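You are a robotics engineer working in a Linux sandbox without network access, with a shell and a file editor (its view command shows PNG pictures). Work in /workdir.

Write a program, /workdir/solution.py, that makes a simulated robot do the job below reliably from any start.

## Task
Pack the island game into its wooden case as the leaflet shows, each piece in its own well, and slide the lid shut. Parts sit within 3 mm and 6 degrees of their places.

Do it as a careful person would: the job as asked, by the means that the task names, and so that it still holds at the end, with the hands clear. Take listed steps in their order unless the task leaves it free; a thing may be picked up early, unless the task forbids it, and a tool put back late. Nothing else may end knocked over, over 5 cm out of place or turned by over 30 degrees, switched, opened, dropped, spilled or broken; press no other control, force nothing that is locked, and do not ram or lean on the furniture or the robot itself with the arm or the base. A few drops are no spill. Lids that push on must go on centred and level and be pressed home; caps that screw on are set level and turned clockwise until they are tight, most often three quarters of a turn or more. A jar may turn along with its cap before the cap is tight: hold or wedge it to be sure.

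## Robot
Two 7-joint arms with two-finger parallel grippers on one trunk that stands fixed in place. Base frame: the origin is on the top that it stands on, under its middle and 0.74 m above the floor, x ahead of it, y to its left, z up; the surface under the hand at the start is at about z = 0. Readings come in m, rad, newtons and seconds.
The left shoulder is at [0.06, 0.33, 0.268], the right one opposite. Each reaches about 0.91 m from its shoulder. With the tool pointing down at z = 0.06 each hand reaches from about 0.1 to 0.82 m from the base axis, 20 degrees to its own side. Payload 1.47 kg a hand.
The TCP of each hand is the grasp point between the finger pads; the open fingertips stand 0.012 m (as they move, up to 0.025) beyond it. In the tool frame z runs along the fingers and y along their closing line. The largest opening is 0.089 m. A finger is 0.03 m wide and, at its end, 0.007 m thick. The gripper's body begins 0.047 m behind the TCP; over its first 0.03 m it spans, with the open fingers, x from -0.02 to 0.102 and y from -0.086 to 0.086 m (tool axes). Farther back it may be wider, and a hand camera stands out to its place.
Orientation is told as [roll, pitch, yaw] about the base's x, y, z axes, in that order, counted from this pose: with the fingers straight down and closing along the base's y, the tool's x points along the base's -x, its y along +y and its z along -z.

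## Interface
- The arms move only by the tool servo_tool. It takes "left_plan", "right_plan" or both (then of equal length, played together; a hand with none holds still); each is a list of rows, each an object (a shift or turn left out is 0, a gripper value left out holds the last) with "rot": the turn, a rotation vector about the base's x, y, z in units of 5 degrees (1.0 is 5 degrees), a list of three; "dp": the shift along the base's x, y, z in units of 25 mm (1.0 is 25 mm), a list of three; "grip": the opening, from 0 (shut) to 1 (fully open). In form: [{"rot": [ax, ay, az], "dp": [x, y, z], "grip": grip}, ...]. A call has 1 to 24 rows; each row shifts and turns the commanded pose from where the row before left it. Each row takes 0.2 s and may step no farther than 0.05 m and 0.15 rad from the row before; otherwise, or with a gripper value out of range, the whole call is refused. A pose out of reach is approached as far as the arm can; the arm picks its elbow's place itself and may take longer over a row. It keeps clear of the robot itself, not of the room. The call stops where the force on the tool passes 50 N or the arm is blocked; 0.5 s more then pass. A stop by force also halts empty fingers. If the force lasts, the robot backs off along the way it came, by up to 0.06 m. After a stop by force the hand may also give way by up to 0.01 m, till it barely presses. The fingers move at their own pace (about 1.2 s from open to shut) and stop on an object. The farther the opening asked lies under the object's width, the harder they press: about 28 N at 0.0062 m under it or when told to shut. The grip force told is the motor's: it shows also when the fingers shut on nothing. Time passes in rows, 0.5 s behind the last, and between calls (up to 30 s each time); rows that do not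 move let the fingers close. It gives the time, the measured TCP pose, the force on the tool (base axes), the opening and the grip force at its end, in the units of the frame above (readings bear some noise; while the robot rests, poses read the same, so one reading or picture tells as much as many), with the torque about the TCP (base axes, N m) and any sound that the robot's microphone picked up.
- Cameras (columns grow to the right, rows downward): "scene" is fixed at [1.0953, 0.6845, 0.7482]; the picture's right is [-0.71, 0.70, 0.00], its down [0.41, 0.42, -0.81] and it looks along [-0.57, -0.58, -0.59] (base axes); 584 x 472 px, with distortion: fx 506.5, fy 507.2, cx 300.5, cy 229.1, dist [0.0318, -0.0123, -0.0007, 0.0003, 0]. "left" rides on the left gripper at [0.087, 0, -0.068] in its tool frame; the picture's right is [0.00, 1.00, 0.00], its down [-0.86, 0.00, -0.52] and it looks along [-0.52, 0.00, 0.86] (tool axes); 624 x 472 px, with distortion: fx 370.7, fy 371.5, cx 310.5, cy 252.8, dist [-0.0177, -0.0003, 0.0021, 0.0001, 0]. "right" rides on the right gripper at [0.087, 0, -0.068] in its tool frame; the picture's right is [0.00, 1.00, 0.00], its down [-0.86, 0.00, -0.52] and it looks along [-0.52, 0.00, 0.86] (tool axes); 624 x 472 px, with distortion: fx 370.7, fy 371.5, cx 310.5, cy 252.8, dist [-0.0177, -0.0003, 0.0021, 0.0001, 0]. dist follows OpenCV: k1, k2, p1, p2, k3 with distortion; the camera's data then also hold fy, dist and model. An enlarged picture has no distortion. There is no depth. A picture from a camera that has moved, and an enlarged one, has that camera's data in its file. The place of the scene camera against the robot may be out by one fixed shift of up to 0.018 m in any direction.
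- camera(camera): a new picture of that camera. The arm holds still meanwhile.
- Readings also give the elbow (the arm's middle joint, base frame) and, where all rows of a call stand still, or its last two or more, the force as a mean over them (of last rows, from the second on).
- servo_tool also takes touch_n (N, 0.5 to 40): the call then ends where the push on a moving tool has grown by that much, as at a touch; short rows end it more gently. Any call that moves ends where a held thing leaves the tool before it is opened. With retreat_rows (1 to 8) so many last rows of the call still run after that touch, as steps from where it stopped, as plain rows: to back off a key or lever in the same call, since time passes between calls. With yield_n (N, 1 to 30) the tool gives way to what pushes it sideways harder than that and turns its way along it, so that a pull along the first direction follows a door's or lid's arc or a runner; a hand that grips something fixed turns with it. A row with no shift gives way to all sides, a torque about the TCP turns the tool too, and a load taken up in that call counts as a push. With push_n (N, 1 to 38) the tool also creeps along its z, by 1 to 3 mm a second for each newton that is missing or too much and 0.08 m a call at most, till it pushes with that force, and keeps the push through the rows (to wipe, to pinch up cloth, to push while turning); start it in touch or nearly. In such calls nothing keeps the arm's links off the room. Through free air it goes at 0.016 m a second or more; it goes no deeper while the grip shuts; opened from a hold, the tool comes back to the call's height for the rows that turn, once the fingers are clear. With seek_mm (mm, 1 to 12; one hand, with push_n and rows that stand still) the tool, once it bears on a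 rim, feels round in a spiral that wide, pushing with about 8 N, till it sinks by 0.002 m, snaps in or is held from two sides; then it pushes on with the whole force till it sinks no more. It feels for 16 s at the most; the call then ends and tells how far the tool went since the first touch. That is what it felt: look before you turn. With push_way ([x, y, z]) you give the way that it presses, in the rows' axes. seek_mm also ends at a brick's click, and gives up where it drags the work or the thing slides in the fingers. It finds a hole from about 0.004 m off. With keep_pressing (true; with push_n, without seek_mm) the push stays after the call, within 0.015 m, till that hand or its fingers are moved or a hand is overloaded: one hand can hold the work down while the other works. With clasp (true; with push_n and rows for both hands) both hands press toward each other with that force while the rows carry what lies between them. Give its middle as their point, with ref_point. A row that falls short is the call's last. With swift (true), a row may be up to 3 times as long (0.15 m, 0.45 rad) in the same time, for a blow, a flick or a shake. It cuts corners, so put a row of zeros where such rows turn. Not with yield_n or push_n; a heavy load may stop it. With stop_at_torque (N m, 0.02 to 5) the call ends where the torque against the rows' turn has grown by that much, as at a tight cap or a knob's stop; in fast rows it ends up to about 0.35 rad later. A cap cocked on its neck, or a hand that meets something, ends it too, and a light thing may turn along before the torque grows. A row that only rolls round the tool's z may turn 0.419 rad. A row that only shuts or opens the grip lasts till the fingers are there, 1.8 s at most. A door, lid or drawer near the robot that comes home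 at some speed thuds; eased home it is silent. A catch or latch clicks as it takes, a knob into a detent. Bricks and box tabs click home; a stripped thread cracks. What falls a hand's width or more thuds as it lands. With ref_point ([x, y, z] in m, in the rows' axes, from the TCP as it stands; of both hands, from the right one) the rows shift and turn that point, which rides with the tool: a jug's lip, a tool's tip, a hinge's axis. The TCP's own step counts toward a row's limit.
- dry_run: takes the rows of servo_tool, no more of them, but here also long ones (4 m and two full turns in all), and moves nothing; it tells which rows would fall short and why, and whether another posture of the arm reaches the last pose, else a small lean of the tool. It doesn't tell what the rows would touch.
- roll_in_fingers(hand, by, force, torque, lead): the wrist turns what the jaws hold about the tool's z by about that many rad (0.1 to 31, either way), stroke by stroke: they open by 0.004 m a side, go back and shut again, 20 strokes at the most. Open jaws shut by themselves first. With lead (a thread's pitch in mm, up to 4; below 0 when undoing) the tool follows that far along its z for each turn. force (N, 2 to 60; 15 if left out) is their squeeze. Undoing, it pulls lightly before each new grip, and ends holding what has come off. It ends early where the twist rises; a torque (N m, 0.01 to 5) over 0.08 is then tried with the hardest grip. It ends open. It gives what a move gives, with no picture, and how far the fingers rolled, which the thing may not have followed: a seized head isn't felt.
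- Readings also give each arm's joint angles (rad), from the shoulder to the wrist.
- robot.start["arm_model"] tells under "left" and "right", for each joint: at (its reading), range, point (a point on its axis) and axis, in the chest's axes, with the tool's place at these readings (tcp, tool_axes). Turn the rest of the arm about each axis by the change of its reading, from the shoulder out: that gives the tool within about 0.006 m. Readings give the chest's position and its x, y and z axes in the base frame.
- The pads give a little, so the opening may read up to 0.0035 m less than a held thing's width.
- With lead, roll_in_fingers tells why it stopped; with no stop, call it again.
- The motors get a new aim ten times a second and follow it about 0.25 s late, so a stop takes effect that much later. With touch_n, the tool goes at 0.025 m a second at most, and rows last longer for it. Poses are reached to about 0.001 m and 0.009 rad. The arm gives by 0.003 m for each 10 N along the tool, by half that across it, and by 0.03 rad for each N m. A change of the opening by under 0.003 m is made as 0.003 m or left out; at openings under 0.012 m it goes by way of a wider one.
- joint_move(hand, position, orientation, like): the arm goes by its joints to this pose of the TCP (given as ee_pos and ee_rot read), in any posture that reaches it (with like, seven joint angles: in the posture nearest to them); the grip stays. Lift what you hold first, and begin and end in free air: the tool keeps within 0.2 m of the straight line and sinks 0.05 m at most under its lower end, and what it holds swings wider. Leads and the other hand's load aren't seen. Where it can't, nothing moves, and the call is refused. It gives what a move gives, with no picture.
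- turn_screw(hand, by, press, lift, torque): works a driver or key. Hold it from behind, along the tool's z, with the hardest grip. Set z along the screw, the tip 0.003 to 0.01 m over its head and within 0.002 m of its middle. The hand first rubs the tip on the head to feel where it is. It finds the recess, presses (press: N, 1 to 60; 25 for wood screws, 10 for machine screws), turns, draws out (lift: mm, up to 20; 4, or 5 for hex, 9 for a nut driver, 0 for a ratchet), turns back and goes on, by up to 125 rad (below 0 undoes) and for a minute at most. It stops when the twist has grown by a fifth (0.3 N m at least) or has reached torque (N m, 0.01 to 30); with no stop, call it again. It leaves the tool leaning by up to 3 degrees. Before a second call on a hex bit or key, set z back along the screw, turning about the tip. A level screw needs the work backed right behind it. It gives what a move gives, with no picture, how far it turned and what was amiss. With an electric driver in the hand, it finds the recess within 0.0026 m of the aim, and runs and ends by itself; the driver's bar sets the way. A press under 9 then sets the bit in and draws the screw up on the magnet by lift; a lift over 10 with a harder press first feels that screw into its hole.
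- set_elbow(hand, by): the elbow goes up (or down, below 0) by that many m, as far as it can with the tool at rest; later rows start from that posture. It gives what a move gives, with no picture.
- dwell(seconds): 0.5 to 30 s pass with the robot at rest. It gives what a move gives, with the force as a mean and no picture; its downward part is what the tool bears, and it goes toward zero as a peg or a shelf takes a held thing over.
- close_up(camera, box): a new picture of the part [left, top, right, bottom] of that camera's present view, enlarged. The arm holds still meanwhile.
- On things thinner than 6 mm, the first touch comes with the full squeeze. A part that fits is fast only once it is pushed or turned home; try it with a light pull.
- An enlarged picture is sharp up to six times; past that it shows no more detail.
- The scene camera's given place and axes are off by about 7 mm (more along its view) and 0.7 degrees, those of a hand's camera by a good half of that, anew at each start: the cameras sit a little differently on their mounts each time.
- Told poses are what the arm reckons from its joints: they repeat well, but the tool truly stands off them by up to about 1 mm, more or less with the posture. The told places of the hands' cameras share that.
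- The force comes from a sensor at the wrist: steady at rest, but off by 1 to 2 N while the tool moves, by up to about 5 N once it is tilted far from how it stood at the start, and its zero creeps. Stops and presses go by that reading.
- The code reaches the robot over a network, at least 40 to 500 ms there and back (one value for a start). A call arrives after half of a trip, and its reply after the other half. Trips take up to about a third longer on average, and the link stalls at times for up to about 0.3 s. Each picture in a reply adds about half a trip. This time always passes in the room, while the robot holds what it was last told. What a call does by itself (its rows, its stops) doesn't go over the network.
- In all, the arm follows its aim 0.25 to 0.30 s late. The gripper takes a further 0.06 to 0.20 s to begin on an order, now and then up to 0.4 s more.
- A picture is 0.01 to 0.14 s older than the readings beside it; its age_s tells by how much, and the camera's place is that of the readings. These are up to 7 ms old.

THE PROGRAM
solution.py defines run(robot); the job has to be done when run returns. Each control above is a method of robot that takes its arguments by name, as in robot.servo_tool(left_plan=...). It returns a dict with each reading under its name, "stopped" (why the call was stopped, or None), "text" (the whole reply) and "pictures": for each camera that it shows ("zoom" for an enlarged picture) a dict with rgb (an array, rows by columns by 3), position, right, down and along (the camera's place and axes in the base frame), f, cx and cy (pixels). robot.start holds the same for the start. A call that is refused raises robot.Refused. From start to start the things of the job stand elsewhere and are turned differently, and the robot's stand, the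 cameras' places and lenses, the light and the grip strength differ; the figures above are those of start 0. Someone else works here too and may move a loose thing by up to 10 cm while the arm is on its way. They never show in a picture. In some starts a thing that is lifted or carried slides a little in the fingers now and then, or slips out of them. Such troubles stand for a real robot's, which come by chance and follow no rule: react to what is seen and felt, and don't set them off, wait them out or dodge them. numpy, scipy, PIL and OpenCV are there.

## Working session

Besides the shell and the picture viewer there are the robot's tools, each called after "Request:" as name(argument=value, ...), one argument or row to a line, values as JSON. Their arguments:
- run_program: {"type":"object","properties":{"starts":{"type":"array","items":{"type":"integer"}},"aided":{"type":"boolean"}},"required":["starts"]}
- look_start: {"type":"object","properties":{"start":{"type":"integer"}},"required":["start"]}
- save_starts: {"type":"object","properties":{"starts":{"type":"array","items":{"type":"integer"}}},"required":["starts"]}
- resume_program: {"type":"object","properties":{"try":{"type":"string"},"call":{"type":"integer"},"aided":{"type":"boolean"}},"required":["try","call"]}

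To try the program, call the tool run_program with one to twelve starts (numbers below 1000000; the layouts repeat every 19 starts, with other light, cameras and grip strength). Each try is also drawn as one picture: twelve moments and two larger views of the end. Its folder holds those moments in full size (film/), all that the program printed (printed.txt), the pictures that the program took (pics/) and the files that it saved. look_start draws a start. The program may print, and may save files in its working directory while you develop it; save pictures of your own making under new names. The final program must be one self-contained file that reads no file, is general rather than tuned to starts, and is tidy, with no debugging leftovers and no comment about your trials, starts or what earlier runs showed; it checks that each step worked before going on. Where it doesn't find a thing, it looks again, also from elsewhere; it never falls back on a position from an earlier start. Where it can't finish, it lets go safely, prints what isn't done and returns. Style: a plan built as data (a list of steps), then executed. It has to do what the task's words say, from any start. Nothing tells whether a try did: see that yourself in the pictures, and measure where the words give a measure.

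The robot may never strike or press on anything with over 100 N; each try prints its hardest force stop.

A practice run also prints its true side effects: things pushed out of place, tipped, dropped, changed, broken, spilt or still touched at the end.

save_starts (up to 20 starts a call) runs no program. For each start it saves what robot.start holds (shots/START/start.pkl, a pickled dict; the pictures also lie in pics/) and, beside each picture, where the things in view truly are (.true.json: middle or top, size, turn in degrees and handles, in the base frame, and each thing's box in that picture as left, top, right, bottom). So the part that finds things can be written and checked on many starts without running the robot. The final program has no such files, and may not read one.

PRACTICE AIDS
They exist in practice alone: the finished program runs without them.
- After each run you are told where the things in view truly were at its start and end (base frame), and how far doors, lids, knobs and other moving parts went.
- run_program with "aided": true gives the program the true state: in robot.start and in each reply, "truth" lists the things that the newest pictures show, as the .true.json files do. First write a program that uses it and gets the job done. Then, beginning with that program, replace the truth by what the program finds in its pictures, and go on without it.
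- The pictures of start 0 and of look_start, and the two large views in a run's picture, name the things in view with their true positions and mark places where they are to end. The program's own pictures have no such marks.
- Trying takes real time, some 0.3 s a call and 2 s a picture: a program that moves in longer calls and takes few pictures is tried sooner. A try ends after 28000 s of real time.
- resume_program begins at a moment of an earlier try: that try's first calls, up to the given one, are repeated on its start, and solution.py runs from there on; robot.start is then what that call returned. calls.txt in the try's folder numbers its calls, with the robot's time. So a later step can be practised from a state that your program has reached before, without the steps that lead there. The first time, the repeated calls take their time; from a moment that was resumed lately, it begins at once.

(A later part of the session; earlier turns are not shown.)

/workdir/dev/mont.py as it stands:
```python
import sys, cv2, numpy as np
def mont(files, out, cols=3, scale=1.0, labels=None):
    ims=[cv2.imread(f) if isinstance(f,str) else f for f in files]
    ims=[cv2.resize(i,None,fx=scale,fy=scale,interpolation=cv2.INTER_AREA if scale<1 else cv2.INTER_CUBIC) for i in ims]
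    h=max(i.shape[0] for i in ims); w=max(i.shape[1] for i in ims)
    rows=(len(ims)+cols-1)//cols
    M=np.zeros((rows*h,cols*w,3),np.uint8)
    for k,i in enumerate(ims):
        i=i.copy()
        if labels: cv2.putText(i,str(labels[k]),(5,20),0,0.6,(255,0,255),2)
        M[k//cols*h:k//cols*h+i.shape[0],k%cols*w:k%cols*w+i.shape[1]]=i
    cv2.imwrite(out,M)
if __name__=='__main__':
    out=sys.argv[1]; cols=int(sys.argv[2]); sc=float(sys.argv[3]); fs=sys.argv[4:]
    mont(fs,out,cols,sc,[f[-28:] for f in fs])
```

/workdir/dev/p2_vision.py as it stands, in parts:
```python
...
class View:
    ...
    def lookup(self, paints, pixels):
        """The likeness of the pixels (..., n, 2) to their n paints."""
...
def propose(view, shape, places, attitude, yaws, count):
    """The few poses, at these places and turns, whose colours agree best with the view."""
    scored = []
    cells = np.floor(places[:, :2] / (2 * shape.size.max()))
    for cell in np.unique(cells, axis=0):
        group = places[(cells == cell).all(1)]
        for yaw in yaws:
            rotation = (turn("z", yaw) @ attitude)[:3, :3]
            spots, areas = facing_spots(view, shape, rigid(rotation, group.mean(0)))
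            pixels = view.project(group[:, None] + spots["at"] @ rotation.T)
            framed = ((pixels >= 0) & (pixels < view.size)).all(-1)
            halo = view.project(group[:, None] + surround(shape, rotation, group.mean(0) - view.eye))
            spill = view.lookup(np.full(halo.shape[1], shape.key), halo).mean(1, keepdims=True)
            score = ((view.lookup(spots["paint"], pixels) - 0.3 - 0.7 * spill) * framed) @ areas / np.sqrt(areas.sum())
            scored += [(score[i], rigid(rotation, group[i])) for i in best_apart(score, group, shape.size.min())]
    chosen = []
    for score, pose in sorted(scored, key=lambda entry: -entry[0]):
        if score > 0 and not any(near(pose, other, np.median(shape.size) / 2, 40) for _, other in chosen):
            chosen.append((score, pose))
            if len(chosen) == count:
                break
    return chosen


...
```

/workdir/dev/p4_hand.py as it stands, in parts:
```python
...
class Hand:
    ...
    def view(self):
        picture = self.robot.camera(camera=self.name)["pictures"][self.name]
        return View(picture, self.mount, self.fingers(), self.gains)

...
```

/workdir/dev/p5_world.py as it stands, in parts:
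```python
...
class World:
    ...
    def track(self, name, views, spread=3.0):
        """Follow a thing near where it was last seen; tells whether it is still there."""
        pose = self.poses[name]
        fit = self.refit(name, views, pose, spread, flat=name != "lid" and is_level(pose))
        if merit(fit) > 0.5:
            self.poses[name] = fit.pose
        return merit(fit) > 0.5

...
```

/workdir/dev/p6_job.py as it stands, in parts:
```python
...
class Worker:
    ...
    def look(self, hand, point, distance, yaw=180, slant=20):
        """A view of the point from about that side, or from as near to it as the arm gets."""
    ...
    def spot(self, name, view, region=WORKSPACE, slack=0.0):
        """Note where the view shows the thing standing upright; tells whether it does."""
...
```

```bash
cd /workdir && cat dev/p3_arm.py dev/p4_hand.py dev/p5_world.py
```

```text
# ---------------------------------------------------------------- kinematics

DOWN = turn("y", 180)
CAMERA_SLANT = 31.2
CAMERA = shift(87, 0, -68) @ turn("y", -CAMERA_SLANT) @ turn("z", 90)

# The arm, stretched upwards from its shoulder, as capsules: joint that carries it, ends, radius.
LINKS = [
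    (1, (0, 0, 0), (0, 84, 0), 55), (1, (0, 84, 0), (0, 80, 115), 58), (1, (0, 80, 115), (0, 0, 125), 52),
    (2, (0, 0, 125), (5, 10, 210), 50), (2, (5, 10, 210), (52, 55, 293), 52), (3, (52, 0, 293), (-25, 0, 386), 55),
    (4, (-25, 0, 386), (-25, 0, 520), 50), (4, (-25, 0, 520), (-25, -40, 636), 58),
    (5, (-25, 0, 636), (-101, 0, 636), 55), (6, (-101, 0, 636), (-101, 0, 790), 55),
]


class Arm:
    """Where an arm's tool and links are for given joint angles, and the reverse."""

    def __init__(self, start, name):
        model = start["arm_model"][name]
        chest = rigid(np.array(start["chest axes"]).T, 1000 * np.array(start["chest position"]))
        self.reading, self.limits = np.array(model["at"]), np.array(model["range"])
        self.points = apply(chest, 1000 * np.array(model["point"]))
        self.axes = unit(np.array(model["axis"]) @ chest[:3, :3].T)
        self.tool = chest @ rigid(np.array(model["tool_axes"]).T, 1000 * np.array(model["tcp"]))
        self.shoulder, self.sense = self.points[0], np.sign(self.axes[0, 2])
        self.cross = np.cross(np.eye(3), self.axes[:, None])
        upright = self.frames(np.zeros(7))
        balls = [(joint, apply(inverse(upright[joint]), self.shoulder + centre), radius)
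                 for joint, a, b, radius in LINKS for centre in np.linspace(a, b, 5)]
        self.carriers, self.centres, self.radii = map(np.array, zip(*balls))

    def frames(self, joints):
        angles = (joints - self.reading)[:, None, None]
        frames = np.tile(np.eye(4), (7, 1, 1))
        frames[:, :3, :3] += np.sin(angles) * self.cross + (1 - np.cos(angles)) * (self.cross @ self.cross)
        frames[:, :3, 3] = self.points - np.einsum("nij,nj->ni", frames[:, :3, :3], self.points)
        return np.array(list(itertools.accumulate(frames, np.matmul)))

    def layout(self, joints):
        """The tool's pose and the centres of the balls that make up the links."""
        frames = self.frames(joints)
        carriers = frames[self.carriers]
        return frames[6] @ self.tool, np.einsum("nij,nj->ni", carriers[:, :3, :3], self.centres) + carriers[:, :3, 3]

    def solve(self, pose, swivel=0.0):
        """Joint angles for the pose with the upper arm rolled by swivel, or None if it is out of reach."""
        x, y, _ = apply(pose, (0, 0, -246)) - self.shoulder
        azimuth, yaw = np.arctan2(y, x), np.arctan2(-pose[0, 1], pose[1, 1])
        joints = np.array([self.sense * azimuth - swivel, 0.3, swivel, 1.9, 0, 1.0, self.sense * (azimuth - yaw) - np.pi])
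        free = [0, 1, 3, 4, 5, 6]
        for _ in range(25):
            frames = self.frames(joints)
            tool = frames[6] @ self.tool
            error = twist_to(tool, pose) * [1, 1, 1, 300, 300, 300]
            if np.linalg.norm(error) < 0.5:
                joints[6] = wrap(joints[6], 2 * np.pi)
                return joints if ((joints - self.limits.T) * [[1], [-1]]).min() > 0.08 and joints[3] > 0.65 else None
            axes = np.einsum("nij,nj->ni", frames[:, :3, :3], self.axes)
            points = np.einsum("nij,nj->ni", frames[:, :3, :3], self.points) + frames[:, :3, 3]
            jacobian = np.c_[np.cross(axes, tool[:3, 3] - points), 300 * axes][free]
            change = np.linalg.solve(jacobian @ jacobian.T + 40 * np.eye(6), jacobian @ error)
            joints[free] += change * min(1, 0.5 / abs(change).max())
        return None


# --------------------------------------------------------------------- hands

OPEN = 89.0


class Trouble(Exception):
    """Something went wrong that another attempt may put right."""


class Hand:
    """One arm with its gripper and camera; readings is shared and always holds the robot's last reply."""

    def __init__(self, robot, name, readings):
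        self.robot, self.name, self.readings = robot, name, readings
        self.arm = Arm(robot.start, name)
        self.side = np.sign(self.arm.shoulder[1])
        self.mount = np.eye(4)
        self.gains = View(robot.start["pictures"][name], blocks=self.fingers()).balance()
        self.load = None

    @property
    def pose(self):
        rotation = Rotation.from_euler("xyz", self.readings[self.name + "_ee_rot"]).as_matrix()
        return rigid(rotation, 1000 * np.array(self.readings[self.name + "_ee_pos"])) @ DOWN

    @property
    def gap(self):
        return 1000 * self.readings[self.name + "_finger_gap"]

    @property
    def joints(self):
        return np.array(self.readings[self.name + "_joint angles"])

    def fingers(self):
        return [block.at(self.pose) for block in finger_blocks(self.gap)]

    def servo(self, rows, **options):
        """Play the rows; returns why they were cut short, if they were."""
        for first in range(0, len(rows), 24):
            self.readings.update(self.robot.servo_tool(**{self.name + "_plan": rows[first:first + 24]}, **options))
            if self.readings["stopped"]:
                break
        return self.readings["stopped"]

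    def move(self, goal, step=25.0, **options):
        """Go straight to goal, by step a row."""
        twist = twist_to(self.pose, goal)
        count = int(max(np.linalg.norm(twist[:3]) / step, np.linalg.norm(twist[3:]) / 0.1)) + 1
        row = {"dp": (twist[:3] / count / 25).tolist(), "rot": (np.degrees(twist[3:]) / count / 5).tolist()}
        return self.servo([row] * count, **options)

    def settle(self, goal, point=(0, 0, 0), tolerance=0.4):
        """Correct the pose until a point that rides with the tool is over its goal."""
        for _ in range(3):
            error = apply(goal, point) - apply(self.pose, point)
            if np.linalg.norm(error * [1, 1, 0.4]) > tolerance or not near(self.pose, goal, 3, 0.25):
                self.move(goal)

    def set_gap(self, gap):
        self.servo([{"grip": float(np.clip(gap / OPEN, 0, 1))}])

    def jump(self, goal, joints):
        """Go to goal by the joints, or in a straight line if the robot refuses that."""
        orientation = Rotation.from_matrix((goal @ DOWN)[:3, :3]).as_euler("xyz")
        try:
            self.readings.update(self.robot.joint_move(hand=self.name, position=(goal[:3, 3] / 1000).tolist(),
                                                       orientation=orientation.tolist(), like=joints.tolist()))
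        except self.robot.Refused:
            if abs(joints - self.joints).max() < 0.8:
                self.move(goal)
        if not near(self.pose, goal, 6, 2):
            raise Trouble(f"the {self.name} hand did not get where it should")

    def view(self):
        picture = self.robot.camera(camera=self.name)["pictures"][self.name]
        return View(picture, self.mount, self.fingers(), self.gains)

    def close_up(self, view, points):
        """An enlarged view of the part of the present view that holds the points."""
        pixels = view.project(points)
        half = np.clip((np.ptp(pixels, axis=0) / view.size).max() * 0.6, 0.1, 0.5) * view.size
        middle = np.clip((pixels.min(0) + pixels.max(0)) / 2, half, view.size - half)
        reply = self.robot.close_up(camera=self.name, box=np.r_[middle - half, middle + half].astype(int).tolist())
        return View(reply["pictures"]["zoom"], self.mount, self.fingers(), self.gains)


def gaze(point, distance, yaw, slant):
    """The tool's pose from which its camera looks at a point, slant degrees from straight down."""
    attitude = turn("z", yaw) @ turn("y", CAMERA_SLANT - slant) @ DOWN @ CAMERA
    return rigid(attitude[:3, :3], point) @ shift(z=-distance) @ inverse(CAMERA)


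def tool_yaw(pose):
    return np.degrees(np.arctan2(-pose[0, 1], pose[1, 1]))
# ------------------------------------------------------------ world and grips

Grip = namedtuple("Grip", "pose width opening")     # pose: the tool in the thing's frame
Load = namedtuple("Load", "name pose width")        # pose: the thing in the tool's frame
RELEASE = 3.5                                       # how much wider than a piece the fingers open in the case


class World:
    """Where the things were last seen."""

    def __init__(self):
        self.poses = {}

    def walls(self, *left_out):
        return [solid.at(pose) for name, pose in self.poses.items() if name not in left_out
                for solid in SHAPES[name].solids]

    def floors(self, *left_out, sunk=0.0):
        return [floor.at(shift(z=-sunk) @ pose) for name, pose in self.poses.items() if name not in left_out
                for floor in SHAPES[name].floors]

    def screens(self, name):
        return self.walls(name) + self.floors(name, sunk=1.0)

    def clearances(self, points, *left_out):
        """How far the points keep from the table and from each part of each thing."""
        solids = self.walls(*left_out) + self.floors(*left_out)
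        return np.array([points[:, 2].min(), *(solid.distance(points).min() for solid in solids)])

    def rest_height(self, name, pose):
        """The height of the thing's origin if it lay, turned as in pose, on what is under it."""
        ground = {"case": 0.0, "leaflet": 0.0, "lid": 17.0}.get(name)
        if ground is None:
            column = level(np.tile(pose[:2, 3], (40, 1)), 0) + np.arange(0.5, 40)[:, None] * UP
            ground = max([0, *(np.ceil(column[floor.distance(column) < 0, 2]).max(initial=0)
                               for floor in self.floors(name))])
            return ground + pose[2, 3] - SHAPES[name].bottom(pose)
        return ground

    def seat(self, name):
        """The pose of a piece that sits in its well."""
        well = WELLS[name]
        return self.poses["case"] @ shift(well.x, well.y, well.floor + SHAPES[name].size[2] / 2)

    def detect(self, name, view, attitudes=None, region=WORKSPACE, slack=0.0):
        shape = SHAPES[name]
        return detect(view, shape, attitudes or shape.attitudes[:1], lambda pose: self.rest_height(name, pose),
                      region, self.walls(name), slack)

    def refit(self, name, views, pose, spread, flat):
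        """Fit a thing that may be off from pose by spread, if flat only along the table."""
        angle = np.degrees(min(2 * spread / SHAPES[name].size.max(), 0.2))
        tilt = () if flat else (spread, angle, angle)
        return refine(views, SHAPES[name], pose, freedom(spread, spread, *tilt, yaw=angle), self.screens(name))

    def track(self, name, views, spread=3.0):
        """Follow a thing near where it was last seen; tells whether it is still there."""
        pose = self.poses[name]
        fit = self.refit(name, views, pose, spread, flat=name != "lid" and is_level(pose))
        if merit(fit) > 0.5:
            self.poses[name] = fit.pose
        return merit(fit) > 0.5

    def crowding(self, tool, gap, name, wanted):
        """How badly the hand, at tool, lacks the wanted clearance."""
        clearances = self.clearances(apply(tool, hand_points(gap)), name)
        return np.inf if clearances.min() < -0.5 else (np.maximum(wanted - clearances, 0) ** 2).sum()


def is_level(pose):
    return abs(pose[2, :3]).max() > 1 - 1e-9


def levelled(pose):
    """The pose with the axis that is nearest to the vertical set upright."""
    axis = pose[:3, abs(pose[2, :3]).argmax()]
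    normal = np.cross(axis * np.sign(axis[2]), UP)
    return nudge(pose, np.r_[0, 0, 0, unit(normal) * np.arcsin(np.linalg.norm(normal))])


def piece_grips(shape):
    """All ways to pinch a piece, as (tool pose in its frame, width, depth of the tips past its middle)."""
    for (yaw, width), tilt, flip in itertools.product(shape.pinches, range(0, 360, 15), (0, 180)):
        frame = turn("z", yaw) @ turn("y", tilt) @ DOWN @ turn("z", flip)
        rear = apply(inverse(frame), shape.marks["at"])[:, 2].min()
        for bite in np.arange(7, max(rear + 7, -12), -1.5):
            yield frame @ shift(z=bite - finger_reach(width)), width, bite


def choose_grip(world, name, goals, reachable):
    """The best grip that takes a piece from where it lies to one of the goals, and that goal."""
    shape = SHAPES[name]

    def best(poses, pinch, gaps, tilt, yaw):
        options = []
        for pose in poses:
            tool = pose @ pinch
            if lean(tool @ DOWN) <= tilt:
                awkward = abs(wrap(tool_yaw(tool) - yaw)) / 60 + lean(tool @ DOWN) / 15
                options += [(world.crowding(tool, gap, name, 3) + awkward + (gaps[0] - gap) / 2, pose, gap)
                            for gap in gaps]
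        ranked = sorted((option for option in options if option[0] < np.inf), key=lambda option: option[0])
        return next((option for option in ranked if reachable(option[1] @ pinch)), None)

    lying = [world.poses[name] @ twin for twin in shape.twins]
    for tilt in (10, 35, 65):
        plans = []
        for pinch, width, bite in piece_grips(shape):
            down = best(goals, pinch, [width + RELEASE], tilt, 180)
            up = down and best(lying, pinch, [min(width + 16, OPEN), width + 6], tilt, tool_yaw(down[1] @ pinch))
            if up:
                plans.append((up[0] + down[0] - bite / 2, up[1], Grip(pinch, width, up[2]), down[1]))
        if plans:
            _, world.poses[name], grip, goal = min(plans, key=lambda plan: plan[0])
            return grip, goal
    return None
```

```bash
cd /workdir && cat dev/p6_job.py dev/p7_plan.py
```

```text
# ----------------------------------------------------------------------- job

FREE = 76.0                                          # height above which the way is clear
MIDDLE = np.array([480.0, 0.0, 0.0])                 # where both hands reach well
SWIVELS = (0.0, -0.3, 0.3, -0.6, 0.6, -0.9, 0.9)


class Worker:
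    """Both hands and what they know: getting about, looking, taking and putting down."""

    def __init__(self, robot):
        readings = dict(robot.start)
        self.left, self.right = (Hand(robot, name, readings) for name in ("left", "right"))
        self.world = World()
        self.poses = self.world.poses

    # Getting about

    def other(self, hand):
        return self.left if hand is self.right else self.right

    def nearer_hand(self, point):
        return self.left if point[1] > 80 else self.right

    def room(self, hand, joints):
        """How far the arm keeps from the leaflet and, less a margin, from the other arm."""
        tool, balls = hand.arm.layout(joints)
        other = self.other(hand)
        gaps = cdist(balls, other.arm.layout(other.joints)[1]) - hand.arm.radii[:, None] - other.arm.radii
        if "leaflet" not in self.poses:
            return gaps.min() - 30
        card = SHAPES["leaflet"].solids[0].at(self.poses["leaflet"])
        return min(gaps.min() - 30, (card.distance(balls) - hand.arm.radii).min(),
                   card.distance(apply(tool, hand_points(OPEN))).min())

    def posture(self, hand, poses, start=None):
        """Joint angles for the first pose that leave room on the way from start and at all the poses."""
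        best, most = None, 5.0
        for swivel in SWIVELS:
            postures = [hand.arm.solve(pose, swivel) for pose in poses]
            if all(joints is not None for joints in postures) and np.ptp(postures, axis=0).max() < 2:
                way = [] if start is None else np.linspace(start, postures[0], 9)[2:-1]
                room = min(self.room(hand, joints) for joints in [*way, *postures])
                if room > most:
                    best, most = postures[0], room
                if most > 35:
                    break
        return best

    def travel(self, hand, goal, *ahead):
        """Go through free air to goal, in a posture that also suits the poses ahead."""
        joints = self.posture(hand, [goal, *ahead], hand.joints)
        if joints is None:
            raise Trouble(f"the {hand.name} hand has no clear way")
        hand.jump(goal, joints)

    def raised(self, hand, tool, height=FREE):
        """The pose straight above tool at which the hand and its load are in free air."""
        lowest = apply(tool, hand_points(round(hand.gap)))[:, 2].min()
        if hand.load:
            lowest = min(lowest, *(solid.at(tool @ hand.load.pose).corners()[:, 2].min()
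                                   for solid in SHAPES[hand.load.name].solids))
        return shift(z=max(0.0, height - lowest)) @ tool

    def rise(self, hand):
        goal = self.raised(hand, hand.pose)
        if not near(goal, hand.pose, 3, 1):
            hand.move(goal, step=18)

    def park(self, hand):
        place = shift(480, 450 * hand.side, 260) @ turn("z", 180) @ DOWN
        if not near(hand.pose, place, 10, 5):
            self.rise(hand)
            self.travel(hand, place)

    def engage(self, hand):
        """Make way for this hand."""
        self.park(self.other(hand))
        self.rise(hand)
        return hand

    # Looking

    def look(self, hand, point, distance, yaw=180, slant=20):
        """A view of the point from about that side, or from as near to it as the arm gets."""
        self.engage(hand)
        for swing, tip in sorted(grid((0, -20, 20, -45, 45), (0, -15, 15, -30)).tolist(), key=np.linalg.norm):
            goal = self.raised(hand, gaze(point, distance, yaw + swing, slant + tip), FREE + 15)
            joints = self.posture(hand, [goal], hand.joints)
            if joints is not None:
                hand.jump(goal, joints)
                break
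        if not hand.load and hand.gap < OPEN - 5:
            hand.set_gap(OPEN)
        return hand.view()

    def vantages(self, last):
        """Wide views, first of the place where a thing was last seen, then of the whole table."""
        spots = [] if last is None else [last[:3, 3] * [1, 1, 0]]
        spots += sorted((MIDDLE + [0, y, 0] for y in (0, -320, 380)),
                        key=lambda spot: 0 if last is None else abs(spot[1] - last[1, 3]))
        for yaw, slant, distance in ((180, 12, 330), (110, 25, 400), (250, 25, 400)):
            for spot in spots:
                yield self.look(self.nearer_hand(spot), spot, distance, yaw, slant)

    def inspect(self, name, guess):
        """Look closely from three sides at what may be the thing, however it lies; tells whether it is."""
        shape, point = SHAPES[name], guess[:3, 3]
        views = [self.look(self.nearer_hand(point), point, 170 + shape.size.max() / 2, yaw, 32)
                 for yaw in (90, 270, 180)]
        region = Block(point - 35, point + 35)
        guesses = [guess] + [fit.pose for view in views
                             for fit in self.world.detect(name, view, shape.attitudes, region)[:2]]
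        fit = max((self.world.refit(name, views, pose, 4.0, False) for pose in guesses), key=merit)
        fit = max(fit, self.world.refit(name, views, fit.pose, 2.0, False), key=merit)
        if merit(fit) < 0.55:
            return False
        pose, flat = fit.pose, levelled(fit.pose)
        if name != "lid" and near(pose, flat, 1, 200 / shape.size.max()):
            pose, rest = flat, self.world.rest_height(name, flat)
            if abs(pose[2, 3] - rest) < 2.5:
                pose[2, 3] = rest
        self.poses[name] = by_print(views, shape, pose, self.world.screens(name), shape.doubles)
        return True

    def find(self, name):
        """Search for a thing that is not where it was, from one place after another."""
        last = self.poses.pop(name, None)
        for view in self.vantages(last):
            for fit in self.world.detect(name, view, SHAPES[name].attitudes)[:1]:
                if merit(fit) > 0.45 and self.inspect(name, fit.pose):
                    return
        raise Trouble(f"the {name} is nowhere to be seen")

    def spot(self, name, view, region=WORKSPACE, slack=0.0):
        """Note where the view shows the thing standing upright; tells whether it does."""
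        shape = SHAPES[name]
        for fit in self.world.detect(name, view, region=region, slack=slack)[:1]:
            if merit(fit) > 0.62:
                upright = [double for double in shape.doubles if lean(double) < 1]
                self.poses[name] = by_print([view], shape, fit.pose, self.world.screens(name), upright)
                return True
        return False

    def follow(self, name, view):
        """Bring a thing's pose up to date; tells whether it had stayed in its place."""
        before = self.poses[name]
        if self.world.track(name, [view]):
            return near(before, self.poses[name], 6, 12) or len(SHAPES[name].twins) > 12
        if not self.spot(name, view, Block(before[:3, 3] - 130, before[:3, 3] + 130)):
            self.find(name)
        return False

    # Taking and putting down

    def take(self, hand, name, grip):
        """Close the fingers on a thing, looking before each move whether it is still there."""
        self.engage(hand)
        tool = self.poses[name] @ grip.pose
        self.travel(hand, self.raised(hand, tool, FREE + 12), tool)
        hand.set_gap(grip.opening)
        if not self.follow(name, hand.view()):
            raise Trouble(f"the {name} has moved")
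        tool = self.poses[name] @ grip.pose
        hand.move(shift(z=hand.pose[2, 3] - tool[2, 3] - 8) @ tool)
        hand.move(tool, touch_n=5)
        if not near(hand.pose, tool, 3, 2):
            raise Trouble(f"something is in the way to the {name}")
        if not self.world.track(name, [hand.view()], 1.5) or not near(hand.pose, self.poses[name] @ grip.pose, 4, 20):
            raise Trouble(f"the {name} has moved")
        hand.set_gap(grip.width - 6 if name in WELLS else 0)
        if not -4 < hand.gap - grip.width < 2.5:
            hand.set_gap(grip.opening)
            raise Trouble(f"the fingers missed the {name}")
        offset = apply(inverse(hand.pose) @ self.poses[name] @ grip.pose, (0, 0, 0))
        hand.load = Load(name, shift(offset[0], 0, offset[2]) @ inverse(grip.pose), hand.gap)

    def check_load(self, hand):
        """Note where the held thing is, or that it is no longer held."""
        name, pose, width = hand.load
        self.poses[name] = hand.pose @ pose
        if hand.gap < width - 3:
            hand.load = None
            self.find(name)
            raise Trouble(f"the {name} slipped out of the fingers")

    def measure_load(self, hand, view):
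        """See how the held thing sits between the fingers, where it may have slid and turned."""
        self.check_load(hand)
        name, tool = hand.load.name, hand.pose
        steady, slid = (refine([view], SHAPES[name], self.poses[name], basis, self.world.screens(name))
                        for basis in (freedom(0.7, 0.3, frame=tool), freedom(3, 0.3, 4, pitch=8, frame=tool)))
        fit = slid if slid.edges > steady.edges + 0.12 and not near(slid.pose, steady.pose, 1.5, 3) else steady
        hand.load = hand.load._replace(pose=inverse(tool) @ fit.pose)
        self.poses[name] = fit.pose

    def release(self, hand, by):
        self.poses[hand.load.name] = hand.pose @ hand.load.pose
        hand.set_gap(hand.gap + by)
        hand.load = None

    def put_down(self, hand, goal):
        """Lower the held thing from free air onto its goal and let go of it."""
        name, tool = hand.load.name, goal @ inverse(hand.load.pose)
        hand.move(shift(z=5) @ tool, touch_n=4)
        if near(hand.pose, tool, 7, 3):
            hand.move(shift(z=-2) @ tool, step=2, touch_n=3)
        self.check_load(hand)
        self.release(hand, 10)
        self.poses[name] = goal
        self.rise(hand)

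    def swing(self, hand, name, hold, goal, lifts):
        """Tool poses that lift a big thing, take it over goal and turn it there; None if there is no such way."""
        start = self.poses[name]
        outline = np.vstack([solid.frame() for solid in SHAPES[name].solids])
        short = wrap(heading(goal) - heading(start))
        for angle, lift in itertools.product((short, short - np.copysign(360, short)), lifts):
            places = [(spot, 0) for spot in np.linspace(start[:2, 3], goal[:2, 3], 3)]
            places += [(goal[:2, 3], part) for part in np.linspace(0, angle, int(abs(angle) / 25) + 2)[1:]]
            poses = [shift(*spot, lift) @ turn("z", heading(start) + part) for spot, part in places]
            tools = [pose @ inverse(hold) for pose in [start, *poses, goal]]
            if (all(self.world.clearances(apply(pose, outline), name)[1:].min() > 8 for pose in poses[1:])
                    and all(self.posture(hand, pair) is not None for pair in zip(tools, tools[1:]))):
                return tools[1:-1]
        return None

    def carry(self, name, grips, hands, goal, lifts):
        """Take a big thing by the handiest of the grips and bring it over goal; returns the hand that holds it."""
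        for hand in hands:
            self.engage(hand)
            plans = [(self.swing(hand, name, inverse(grip.pose), goal, lifts), grip) for grip in grips]
            plans = [(max(np.linalg.norm(tool[:2, 3] - hand.arm.shoulder[:2]) for tool in tools) + 30 * len(tools),
                      grip) for tools, grip in plans if tools]
            if plans:
                break
        else:
            raise Trouble(f"there is no way to carry the {name}")
        self.take(hand, name, min(plans, key=lambda plan: plan[0])[1])
        tools = self.swing(hand, name, hand.load.pose, goal, lifts)
        if tools is None:
            raise Trouble(f"there is no way to carry the {name}")
        hand.move(tools[0], step=8)
        for tool in tools[1:]:
            self.check_load(hand)
            self.travel(hand, tool)
        self.check_load(hand)
        return hand


class Packer(Worker):
    """The steps of the job."""

    def find_case(self):
        if not any(self.spot("case", view, slack=6.0) for view in self.vantages(None)):
            raise Trouble("the case is nowhere to be seen")

    def calibrate(self, side):
        """Work out how a hand's camera truly sits, from three views of the case."""
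        hand, matches = getattr(self, side), []
        for yaw in (90, 270, 180):
            view = self.look(hand, apply(self.poses["case"], (0, 0, 30)), 250, yaw, 25)
            fit = self.world.refit("case", [view], self.poses["case"], 6.0, False)
            if fit.edges < 0.7 and self.spot("case", view, slack=6.0):
                fit = self.world.refit("case", [view], self.poses["case"], 3.0, False)
            if fit.edges < 0.7:
                self.find_case()
                raise Trouble("the case has moved")
            matches += fit.matches
        mount, self.poses["case"], misfit = solve_mount(matches, self.poses["case"])
        if misfit > 0.8:
            raise Trouble(f"the views of the {side} camera do not agree")
        hand.mount = mount

    def find_leaflet(self):
        for yaw in (180, 160, 200):
            if self.spot("leaflet", self.look(self.right, (250, 0, 90), 480, yaw, 45)):
                return
        raise Trouble("the leaflet is nowhere to be seen")

    def survey(self, side, names):
        """Find the tray on one side and the things on it."""
        hand, tray = getattr(self, side), side + " tray"
        middle = np.array([MIDDLE[0], self.poses["case"][1, 3] + 320 * hand.side, 0])
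        for distance, yaw in ((430, 180), (380, 140), (380, 220)):
            view = self.look(hand, middle, distance, yaw, 10)
            for name in names:
                if name not in self.poses:
                    self.spot(name, view, slack=3.0 * (name == "lid"))
            pose, clearness = find_tray(view, middle, self.world.walls(tray))
            if tray not in self.poses and clearness > 0.68:
                self.poses[tray], middle = pose, pose[:3, 3]
            if all(name in self.poses for name in [tray, *names]):
                break
        for name in names:
            if name not in self.poses:
                self.find(name)
            elif name in WELLS:
                self.poses[name][2, 3] = self.world.rest_height(name, self.poses[name])

    def case_trouble(self, pose):
        """How much room and reach would be missing if the case stood at pose."""
        outline = apply(pose, Block((-120, -85, 3), (120, 85, 64)).frame())
        lid_way = apply(pose, Block((-130, -125, 60), (370, 125, 100)).frame())
        far_well, handle = apply(pose, [(89, 0, 0), (360, 0, 0)])
        return (np.maximum(10 - self.world.clearances(outline, "case")[1:], 0).max() * 10
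                + np.maximum(-self.world.clearances(lid_way, "case"), 0).max()
                + sum(max(np.linalg.norm(point[:2] - hand.arm.shoulder[:2]) - 650, 0)
                      for hand, point in ((self.right, far_well), (self.left, handle), (self.left, pose[:3, 3]))))

    def arrange_case(self):
        """Stand the case between the trays with its open end to the left, where the lid has room to slide in."""
        case = self.poses["case"]
        goal = min((shift(x, y) @ turn("z", 90) for x, y in grid(range(440, 521, 20), range(-140, 141, 7))),
                   key=lambda pose: self.case_trouble(pose) + np.linalg.norm(pose[:3, 3] - MIDDLE) / 20)
        if is_level(case) and abs(wrap(heading(case) - 90)) < 15 \
                and self.case_trouble(case) < self.case_trouble(goal) + 1 + 60 * near(case, goal, 6, 3):
            return
        grips = [Grip(turn("z", side) @ shift(0, 81, 26 + finger_reach(8)) @ turn("z", flip) @ DOWN, 8, 30)
                 for side in (0, 180) for flip in (0, 180)]
        hand = self.left if case[1, 3] + goal[1, 3] > 0 else self.right
        hand = self.carry("case", grips, [hand, self.other(hand)], goal, (10, 28, 45, 62))
        self.put_down(hand, goal)
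        if not self.follow("case", self.look(hand, apply(goal, (0, 0, 30)), 250)):
            raise Trouble("the case does not stand where it should")

    def seat_error(self, name, pose):
        """How far, and by what angle, the pose is from sitting in the piece's well."""
        seat = self.world.seat(name)
        if len(SHAPES[name].twins) > 12:
            return apart(pose, seat)[0], lean(pose)
        return min(apart(pose @ twin, seat) for twin in SHAPES[name].twins)

    def insert(self, hand, twin):
        """Bring the held piece over its well, lower it and feel it in; tells whether it went down."""
        name = hand.load.name
        depth = INSERT_TOP - WELLS[name].floor

        def seated_tool():
            return self.world.seat(name) @ twin @ inverse(hand.load.pose)

        self.rise(hand)
        self.check_load(hand)
        self.travel(hand, self.raised(hand, seated_tool()), seated_tool())
        view = hand.view()
        self.measure_load(hand, view)
        if not self.follow("case", view):
            return False
        tool = seated_tool()
        foot = apply(inverse(tool) @ self.world.seat(name), (0, 0, -SHAPES[name].size[2] / 2))
        inward = self.poses["case"][:3, 1] * 2.5 * (WELLS[name].y < -40)
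        hand.move(shift(*inward) @ self.raised(hand, tool, FREE - 6))
        if hand.move(shift(z=depth + 2.5) @ tool, touch_n=4) is None:
            hand.settle(shift(z=depth + 2) @ tool, foot)
            hand.move(shift(z=-1) @ tool, step=2.5, touch_n=3)
        self.check_load(hand)
        if 3 < hand.pose[2, 3] - tool[2, 3] < depth + 5:
            hand.servo([{}] * 3, push_n=6, seek_mm=3)
            self.check_load(hand)
        return hand.pose[2, 3] - tool[2, 3] < depth / 2

    def pack(self, name):
        """Put a piece into its well."""
        hand = next((hand for hand in (self.left, self.right) if hand.load), None)
        if hand is None:
            if name not in self.poses:
                self.find(name)
            hand = self.engage(self.nearer_hand(self.poses[name][:3, 3]))
            seats = [self.world.seat(name) @ twin for twin in SHAPES[name].twins]
            grip, goal = choose_grip(self.world, name, seats, lambda tool: self.posture(hand, [tool]) is not None)
            self.twin = inverse(self.world.seat(name)) @ goal
            self.take(hand, name, grip)
        if not any(self.insert(hand, self.twin) for _ in range(3)):
            raise Trouble(f"the {name} does not go into its well")
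        self.release(hand, RELEASE)
        self.rise(hand)
        self.poses[name] = self.world.seat(name)
        hand.set_gap(OPEN)
        view = hand.view()
        self.world.track("case", [view], 1.0)
        self.world.track(name, [view], 1.0)
# ---------------------------------------------------------------------- plan

Step = namedtuple("Step", "aim action arguments")
ATTEMPTS = 6

PLAN = [
    Step("find the case", Packer.find_case, ()),
    Step("check the right camera against the case", Packer.calibrate, ("right",)),
    Step("find the leaflet", Packer.find_leaflet, ()),
    Step("find the things on the right", Packer.survey,
         ("right", ("red box", "blue box", "green box", "yellow box", "teal deck", "orange deck", "sand timer",
                    "lighthouse", "first die"))),
    Step("check the left camera against the case", Packer.calibrate, ("left",)),
    Step("find the things on the left", Packer.survey, ("left", ("lid", "coin pot", "second die"))),
    Step("stand the case so that the lid can slide in", Packer.arrange_case, ()),
    *[Step(f"put the {name} into its well", Packer.pack, (name,)) for name in WELLS],
]


def run(robot):
    packer = Packer(robot)
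    for number, step in enumerate(PLAN):
        for _ in range(ATTEMPTS):
            try:
                step.action(packer, *step.arguments)
                break
            except (Trouble, robot.Refused) as trouble:
                print(f"Trying to {step.aim}: {trouble}.")
        else:
            print("Not done: " + "; ".join(step.aim for step in PLAN[number:]) + ".")
            return
    print("The game is packed and the lid is shut.")
```

```bash
cd /workdir && cat dev/debug.py dev/build.sh dev/e5.py dev/vt.py
```

```text
# ---- dev only
import pickle as _pk, time as _tm, traceback as _tb, contextlib as _cl
np.set_printoptions(suppress=True,linewidth=200)
def _ps(p): return '(%.1f %.1f %.1f y%.1f l%.1f)'%(*p[:3,3],heading(p),lean(p))
def _ts(p): return '(%.1f %.1f %.1f y%.1f l%.1f)'%(*p[:3,3],tool_yaw(p),lean(p@DOWN))
def _s(x):
    if isinstance(x,Fit): return '%s e%.2f p%.2f s%.2f m%.2f'%(_ps(x.pose),x.edges,x.paint,x.seen,merit(x))
    if isinstance(x,np.ndarray) and x.shape==(4,4): return _ts(x) if x[2,2]<-.3 else _ps(x)
    if isinstance(x,np.ndarray): return str(x.round(2)) if x.size<9 else 'arr'
    if isinstance(x,Hand): return x.name
    if isinstance(x,View): return 'V%s'%getattr(x,'n','?')
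    if isinstance(x,(list,tuple)): return '['+' '.join(_s(k) for k in x[:4])+']'
    if isinstance(x,float): return '%.2f'%x
    if isinstance(x,(Block,Shape,Worker,World)) or callable(x): return ''
    return str(x)[:110]
_D=[0]; _CALLS=[]; _PK=[None]
def _wrap(o,n,pre=False):
    f=o[n] if isinstance(o,dict) else getattr(o,n,None)
    if f is None: return
    def g(*a,**k):
        t=' '.join(x for x in map(_s,a) if x)
        if a and isinstance(a[0],Worker): _PK[0]=a[0]
        if pre: print(' '*_D[0]+'>',n,t)
        _D[0]+=1
        try: r=f(*a,**k)
        finally: _D[0]-=1
        if not pre: print(' '*_D[0]+n,t,'=>',_s(r))
        elif r is not None: print(' '*_D[0]+'<',n,_s(r))
        return r
    o.__setitem__(n,g) if isinstance(o,dict) else setattr(o,n,g)
for _c in (Worker,Packer):
    for _n,_f in list(vars(_c).items()):
        if callable(_f) and _n not in ('__init__','other','nearer_hand','room','posture','raised','rise','engage','park','travel','case_trouble','check_load','vantages','swing','look','seat_error','reaches','holder','lid_place','is_seated','lid_offset'): _wrap(_c,_n,True)
for _n in ('detect','refit'): _wrap(World,_n)
for _n in ('solve_mount','find_tray','choose_grip'):
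    def _mk(n,f):
        def g(*a,**k):
            r=f(*a,**k); print(' '*_D[0]+n,'=>',_s(r) if n!='solve_mount' else ((twist_to(np.eye(4),r[0])*[1,1,1,57.3,57.3,57.3]).round(2),_s(r[1:]))); return r
        return g
    globals()[_n]=_mk(_n,globals()[_n])
_rf=refine
def refine(*a,**k):
    r=_rf(*a,**k)
    import sys
    f=sys._getframe(1)
    while f.f_code.co_name.startswith('<'): f=f.f_back
    if f.f_code.co_name not in ('detect','refit'): print(' '*_D[0]+'refine',_s(a[0]),_s(a[2]),'=>',_s(r))
    return r
_vi=View.__init__
def _vinit(s,p,*a,**k): _vi(s,p,*a,**k); s.n=len(_CALLS)
View.__init__=_vinit
class _Rec:
    def __init__(s,r): s.r=r; s.start=r.start; s.Refused=r.Refused
    def __getattr__(s,n):
        def g(**k):
            try: r=getattr(s.r,n)(**k)
            except s.r.Refused as e: print(' '*_D[0]+'REFUSED',n,e); _CALLS.append((n,k,None,None)); raise
            r=dict(r); P=_PK[0]
            _CALLS.append((n,k,r,P and dict(poses={a:b.copy() for a,b in P.poses.items()},hands={h.name:(h.mount,h.gains,h.load and tuple(h.load)) for h in (P.left,P.right)})))
            h=k.get('hand') or ('left' if 'left_plan' in k else 'right' if 'right_plan' in k else None)
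            if h:
                p=rigid(Rotation.from_euler('xyz',r[h+'_ee_rot']).as_matrix(),1000*np.array(r[h+'_ee_pos']))@DOWN
                o={a:b for a,b in k.items() if a not in('hand','position','orientation','like',h+'_plan')}
                print(' '*_D[0]+'#%d t%.0f %s %s'%(len(_CALLS),r['time_s'],h[0],n[0]),_ts(p),'F',*r[h+'_contact_force'],'T',*r[h+'_torque'],'g%.1f/%.0f'%(1000*r[h+'_finger_gap'],r[h+'_grasp_force']),'q3 %.2f'%r[h+'_joint angles'][2],o or '',(r['stopped'] or '')[15:90].split(';')[0],*[l for l in r['text'].split('\n') if 'sound' in l or 'heard' in l])
            return r
        return g
def _restore(P,snap):
    P.poses.update(snap['poses'])
    for h in (P.left,P.right):
        h.mount,h.gains,l=snap['hands'][h.name]; h.load=l and Load(*l)
_run=globals().get('experiment',run)
def run(robot):
    import io
    o=io.StringIO(); t=_tm.process_time()
    with _cl.redirect_stdout(o):
        try: _run(_Rec(robot))
        except Exception: _tb.print_exc(file=o); print('CRASH')
    open('log.txt','w').write(o.getvalue())
    _pk.dump((dict(robot.start),_CALLS),open('calls.pkl','wb'))
    print('\n'.join(l[:200] for l in o.getvalue().split('\n') if l.startswith(('Trying','Not done','The game','CRASH'))),'cpu %.0f'%(_tm.process_time()-t))
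#!/bin/bash
# build.sh [final | experiment.py]
cd /workdir
python3 - "$@" <<'PY'
import glob,sys
parts=sorted(glob.glob('dev/p[1-7]_*.py'))
if sys.argv[1:]!=['final']: parts+=sys.argv[1:]+['dev/debug.py']
s='\n\n\n'.join(open(f).read().strip('\n') for f in parts)+'\n'
compile(s,'solution.py','exec'); open('solution.py','w').write(s); print(s.count('\n'),'lines')
PY
def experiment(robot):
    P=Packer(robot)
    for st in PLAN[:7]:
        for k in range(2):
            try: st.action(P,*st.arguments); break
            except Trouble as e: print('Trying',st.aim,e)
    for k,v in P.poses.items(): print('POSE',k,_ps(v))
import glob,pickle,json,time,sys
for f in sorted(glob.glob('dev/p[1-6]_*.py')): exec(compile(open(f).read(),f,'exec'))
from mont import mont
def tool(st,h): return rigid(Rotation.from_euler('xyz',st[h+'_ee_rot']).as_matrix(),1000*np.array(st[h+'_ee_pos']))@DOWN
def mkview(p,st,h,mount=np.eye(4)): return View(p,mount,[b.at(tool(st,h)) for b in finger_blocks(1000*st[h+'_finger_gap'])] if h!='scene' else [])
def load(f,mount=np.eye(4)):
    p=pickle.load(open(f,'rb')); v=mkview(p,p['state'],p['cam'],mount); v.p=p; return v
def draw(v,items,blocks=(),sc=1):
    im=cv2.resize(np.clip(v.rgb,0,255).astype('u1')[:,:,::-1],None,fx=sc,fy=sc,interpolation=cv2.INTER_CUBIC)
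    for sh,pose in items:
        c=Contour(v,sh,pose,blocks)
        for p,o in zip(c.pixels,c.outline): cv2.circle(im,tuple(np.rint(((p+.5)*sc-.5)*16).astype(int).tolist()),16,(0,255,0) if o else (255,0,255),-1,cv2.LINE_AA,4)
    return im
def ps(p): return '%s yaw %.2f lean %.1f'%(p[:3,3].round(2),heading(p),lean(p))
def fs(f): return '%s e%.2f p%.2f s%.2f'%(ps(f.pose),f.edges,f.paint,f.seen)
np.set_printoptions(suppress=True,linewidth=200)
def truth(s):
    T={}
    for c in ('scene','left','right'):
        for t in json.load(open('shots/%d/pics/000_%s.true.json'%(s,c)))['things']:
            T[t['name'],tuple(t['centre'])]=t
    return tposes(list(T.values()))
def tposes(T):
    P={}; bx=[t for t in T if t['name']=='player box']; dk=[t for t in T if 'deck' in t['name']]
    def pose(t,z=None,dy=0): c=1000*np.array(t['centre']); return shift(c[0],c[1],c[2] if z is None else z)@turn('z',t['yaw']+dy)
    for n,t in zip(('red box','blue box','green box','yellow box'),bx): P[n]=pose(t)
    for n,t in zip(('teal deck','orange deck'),dk): P[n]=pose(t)
    for t in T:
        n=t['name']
        if 'case' in n: P['case']=pose(t,0)
        if 'lid' in n: P['lid']=pose(t)@shift(z=-10.5)
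        if 'leaflet' in n: P['leaflet']=pose(t,0)@shift(y=-26.5)
        if 'tray' in n: P['left tray' if t['centre'][1]>0 else 'right tray']=pose(t,0)
        if 'die' in n: P['second die' if t['centre'][1]>0.1 else 'first die']=pose(t)
        if 'timer' in n: P['sand timer']=pose(t,None,-90)
        if 'pawn' in n: P['lighthouse']=pose(t)
        if 'pot' in n: P['coin pot']=pose(t)
    return P
```

```bash
cd /workdir && python3 - <<'E'
f='dev/p2_vision.py'; s=open(f).read()
s=s.replace("""            score = ((view.lookup(spots["paint"], pixels) - 0.3 - 0.7 * spill) * framed) @ areas / np.sqrt(areas.sum())
""","""            gain = (view.lookup(spots["paint"], pixels) - 0.3 - 0.7 * spill) * framed
            score = gain @ areas / np.sqrt(areas.sum() + 1)
""")
open(f,'w').write(s)
f='dev/p6_job.py'; s=open(f).read()
s=s.replace("""            if self.spot("leaflet", self.look(self.right, (250, 0, 90), 480, yaw, 45)):
                return
""","""            view = self.look(self.right, (250, 0, 90), 480, yaw, 45)
            if self.spot("leaflet", view) and self.world.track("leaflet", [view], 10.0):
                return
""")
open(f,'w').write(s)
E
dev/build.sh dev/e5.py
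```

```text
1611 lines
```

Request:
run_program(
  starts=[0,1,9],
  aided=true,
)

```text
start 0: the program ran to its end; ended at 172 s after 84 calls; force stops 0; side effects: none; picture: runs/007_start0/film.png
truly, at the start (base frame, m): game case middle [0.503, 0.002, 0.032], turned 158.0 degrees; player box middle [0.444, -0.285, 0.023], turned 89.0 degrees; player box middle [0.443, -0.415, 0.023], turned 89.0 degrees; player box middle [0.445, -0.22, 0.023], turned 89.0 degrees; player box middle [0.443, -0.35, 0.023], turned 89.0 degrees; card deck middle [0.529, -0.261, 0.027], turned 89.0 degrees; card deck middle [0.528, -0.376, 0.027], turned 89.0 degrees; sand timer middle [0.613, -0.384, 0.017], turned 179.0 degrees; game die middle [0.614, -0.287, 0.015], turned 89.0 degrees; game die middle [0.64, 0.29, 0.015], turned 90.0 degrees; coin pot middle [0.64, 0.21, 0.022], turned 90.0 degrees; lighthouse pawn middle [0.615, -0.222, 0.026], turned 89.0 degrees; sliding lid middle [0.403, 0.371, 0.027], turned -26.0 degrees; island game leaflet middle [0.213, 0.006, 0.133], turned 96.0 degrees; island game tray middle [0.54, 0.29, 0.009], turned 90.0 degrees; island game tray middle [0.529, -0.316, 0.008], turned 89.0 degrees
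truly, at the end (base frame, m): game case middle [0.48, -0.001, 0.032], turned 90.0 degrees; player box middle [0.444, -0.285, 0.023], turned 89.0 degrees; player box middle [0.443, -0.415, 0.023], turned 89.0 degrees; player box middle [0.445, -0.22, 0.023], turned 89.0 degrees; player box middle [0.443, -0.35, 0.023], turned 89.0 degrees; card deck middle [0.529, -0.261, 0.027], turned 89.0 degrees; card deck middle [0.528, -0.376, 0.027], turned 89.0 degrees; sand timer middle [0.613, -0.384, 0.017], turned 179.0 degrees; game die middle [0.614, -0.287, 0.015], turned 89.0 degrees; game die middle [0.64, 0.29, 0.015], turned 90.0 degrees; coin pot middle [0.64, 0.21, 0.022], turned 90.0 degrees; lighthouse pawn middle [0.615, -0.222, 0.026], turned 89.0 degrees; sliding lid middle [0.403, 0.371, 0.027], turned -26.0 degrees; island game leaflet middle [0.213, 0.006, 0.133], turned 96.0 degrees; island game tray middle [0.529, -0.316, 0.008], turned 89.0 degrees; green shorts middle [0.286, -0.612, 0.036], its own corners (two of the hem, then the upper outer ends) [[0.246, -0.66, 0.005], [0.356, -0.641, 0.005], [0.373, -0.663, 0.03], [0.243, -0.703, 0.009]], the middle of its top edge [0.371, -0.62, 0.049], 19% lying open
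 cpu 41

start 1: the program ran to its end; ended at 230 s after 106 calls; force stops 0; side effects: none; picture: runs/007_start1/film.png
truly, at the start (base frame, m): game case middle [0.532, -0.003, 0.032], turned 88.0 degrees; player box middle [0.424, -0.283, 0.023], turned 90.0 degrees; player box middle [0.424, -0.413, 0.023], turned 90.0 degrees; player box middle [0.424, -0.218, 0.023], turned 90.0 degrees; player box middle [0.424, -0.348, 0.023], turned 90.0 degrees; card deck middle [0.509, -0.258, 0.027], turned 90.0 degrees; card deck middle [0.509, -0.373, 0.027], turned 90.0 degrees; sand timer middle [0.594, -0.38, 0.017], turned -180.0 degrees; game die middle [0.594, -0.282, 0.015], turned 90.0 degrees; game die middle [0.617, 0.293, 0.015], turned 89.0 degrees; coin pot middle [0.615, 0.213, 0.022], turned 89.0 degrees; lighthouse pawn middle [0.594, -0.217, 0.026], turned 90.0 degrees; sliding lid middle [0.475, 0.296, 0.028], turned 89.0 degrees; island game tray middle [0.517, 0.295, 0.009], turned 89.0 degrees; island game leaflet middle [0.202, -0.069, 0.133], turned 90.0 degrees; island game tray middle [0.509, -0.313, 0.008], turned 90.0 degrees
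truly, at the end (base frame, m): game case middle [0.532, -0.003, 0.032], turned 88.0 degrees; player box middle [0.424, -0.283, 0.023], turned 90.0 degrees; player box middle [0.424, -0.413, 0.023], turned 90.0 degrees; player box middle [0.424, -0.218, 0.023], turned 90.0 degrees; player box middle [0.424, -0.348, 0.023], turned 90.0 degrees; card deck middle [0.509, -0.258, 0.027], turned 90.0 degrees; card deck middle [0.509, -0.373, 0.027], turned 90.0 degrees; sand timer middle [0.594, -0.38, 0.017], turned -180.0 degrees; game die middle [0.594, -0.282, 0.015], turned 90.0 degrees; game die middle [0.617, 0.293, 0.015], turned 89.0 degrees; coin pot middle [0.615, 0.213, 0.022], turned 89.0 degrees; lighthouse pawn middle [0.594, -0.217, 0.026], turned 90.0 degrees; sliding lid middle [0.475, 0.296, 0.028], turned 89.0 degrees; island game tray middle [0.509, -0.313, 0.008], turned 90.0 degrees; island game tray middle [0.517, 0.295, 0.009], turned 89.0 degrees; green shorts middle [0.286, -0.612, 0.036], its own corners (two of the hem, then the upper outer ends) [[0.246, -0.66, 0.005], [0.356, -0.64, 0.005], [0.373, -0.663, 0.03], [0.243, -0.703, 0.009]], the middle of its top edge [0.371, -0.62, 0.049], 19% lying open
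Trying find the things on the right the orange deck is nowhere to be seen
Trying find the things on the right the orange deck is nowhere to be seen cpu 73

start 9: the program ran to its end; ended at 230 s after 101 calls; force stops 0; side effects: none; picture: runs/007_start9/film.png
truly, at the start (base frame, m): game case middle [0.433, -0.058, 0.032], turned -78.0 degrees; player box middle [0.367, -0.339, 0.023], turned 92.0 degrees; player box middle [0.371, -0.469, 0.023], turned 92.0 degrees; player box middle [0.365, -0.274, 0.023], turned 92.0 degrees; player box middle [0.369, -0.404, 0.023], turned 92.0 degrees; card deck middle [0.451, -0.312, 0.027], turned 92.0 degrees; card deck middle [0.455, -0.427, 0.027], turned 92.0 degrees; sand timer middle [0.54, -0.432, 0.017], turned -178.0 degrees; game die middle [0.537, -0.334, 0.015], turned 92.0 degrees; game die middle [0.568, 0.285, 0.015], turned 87.0 degrees; coin pot middle [0.564, 0.205, 0.022], turned 87.0 degrees; lighthouse pawn middle [0.535, -0.269, 0.026], turned 92.0 degrees; sliding lid middle [0.347, 0.363, 0.027], turned 26.0 degrees; island game tray middle [0.468, 0.291, 0.009], turned 87.0 degrees; island game tray middle [0.453, -0.367, 0.008], turned 92.0 degrees; island game leaflet middle [0.183, -0.026, 0.133], turned 91.0 degrees
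truly, at the end (base frame, m): game case middle [0.48, 0.0, 0.032], turned 90.0 degrees; player box middle [0.367, -0.339, 0.023], turned 92.0 degrees; player box middle [0.371, -0.469, 0.023], turned 92.0 degrees; player box middle [0.365, -0.274, 0.023], turned 92.0 degrees; player box middle [0.369, -0.404, 0.023], turned 92.0 degrees; card deck middle [0.451, -0.312, 0.027], turned 92.0 degrees; card deck middle [0.455, -0.427, 0.027], turned 92.0 degrees; sand timer middle [0.54, -0.432, 0.017], turned -178.0 degrees; game die middle [0.537, -0.334, 0.015], turned 92.0 degrees; game die middle [0.568, 0.285, 0.015], turned 87.0 degrees; coin pot middle [0.564, 0.205, 0.022], turned 87.0 degrees; lighthouse pawn middle [0.535, -0.269, 0.026], turned 92.0 degrees; sliding lid middle [0.347, 0.363, 0.027], turned 26.0 degrees; island game tray middle [0.468, 0.291, 0.009], turned 87.0 degrees; island game leaflet middle [0.183, -0.026, 0.133], turned 91.0 degrees; island game tray middle [0.453, -0.367, 0.008], turned 92.0 degrees
 cpu 70
```

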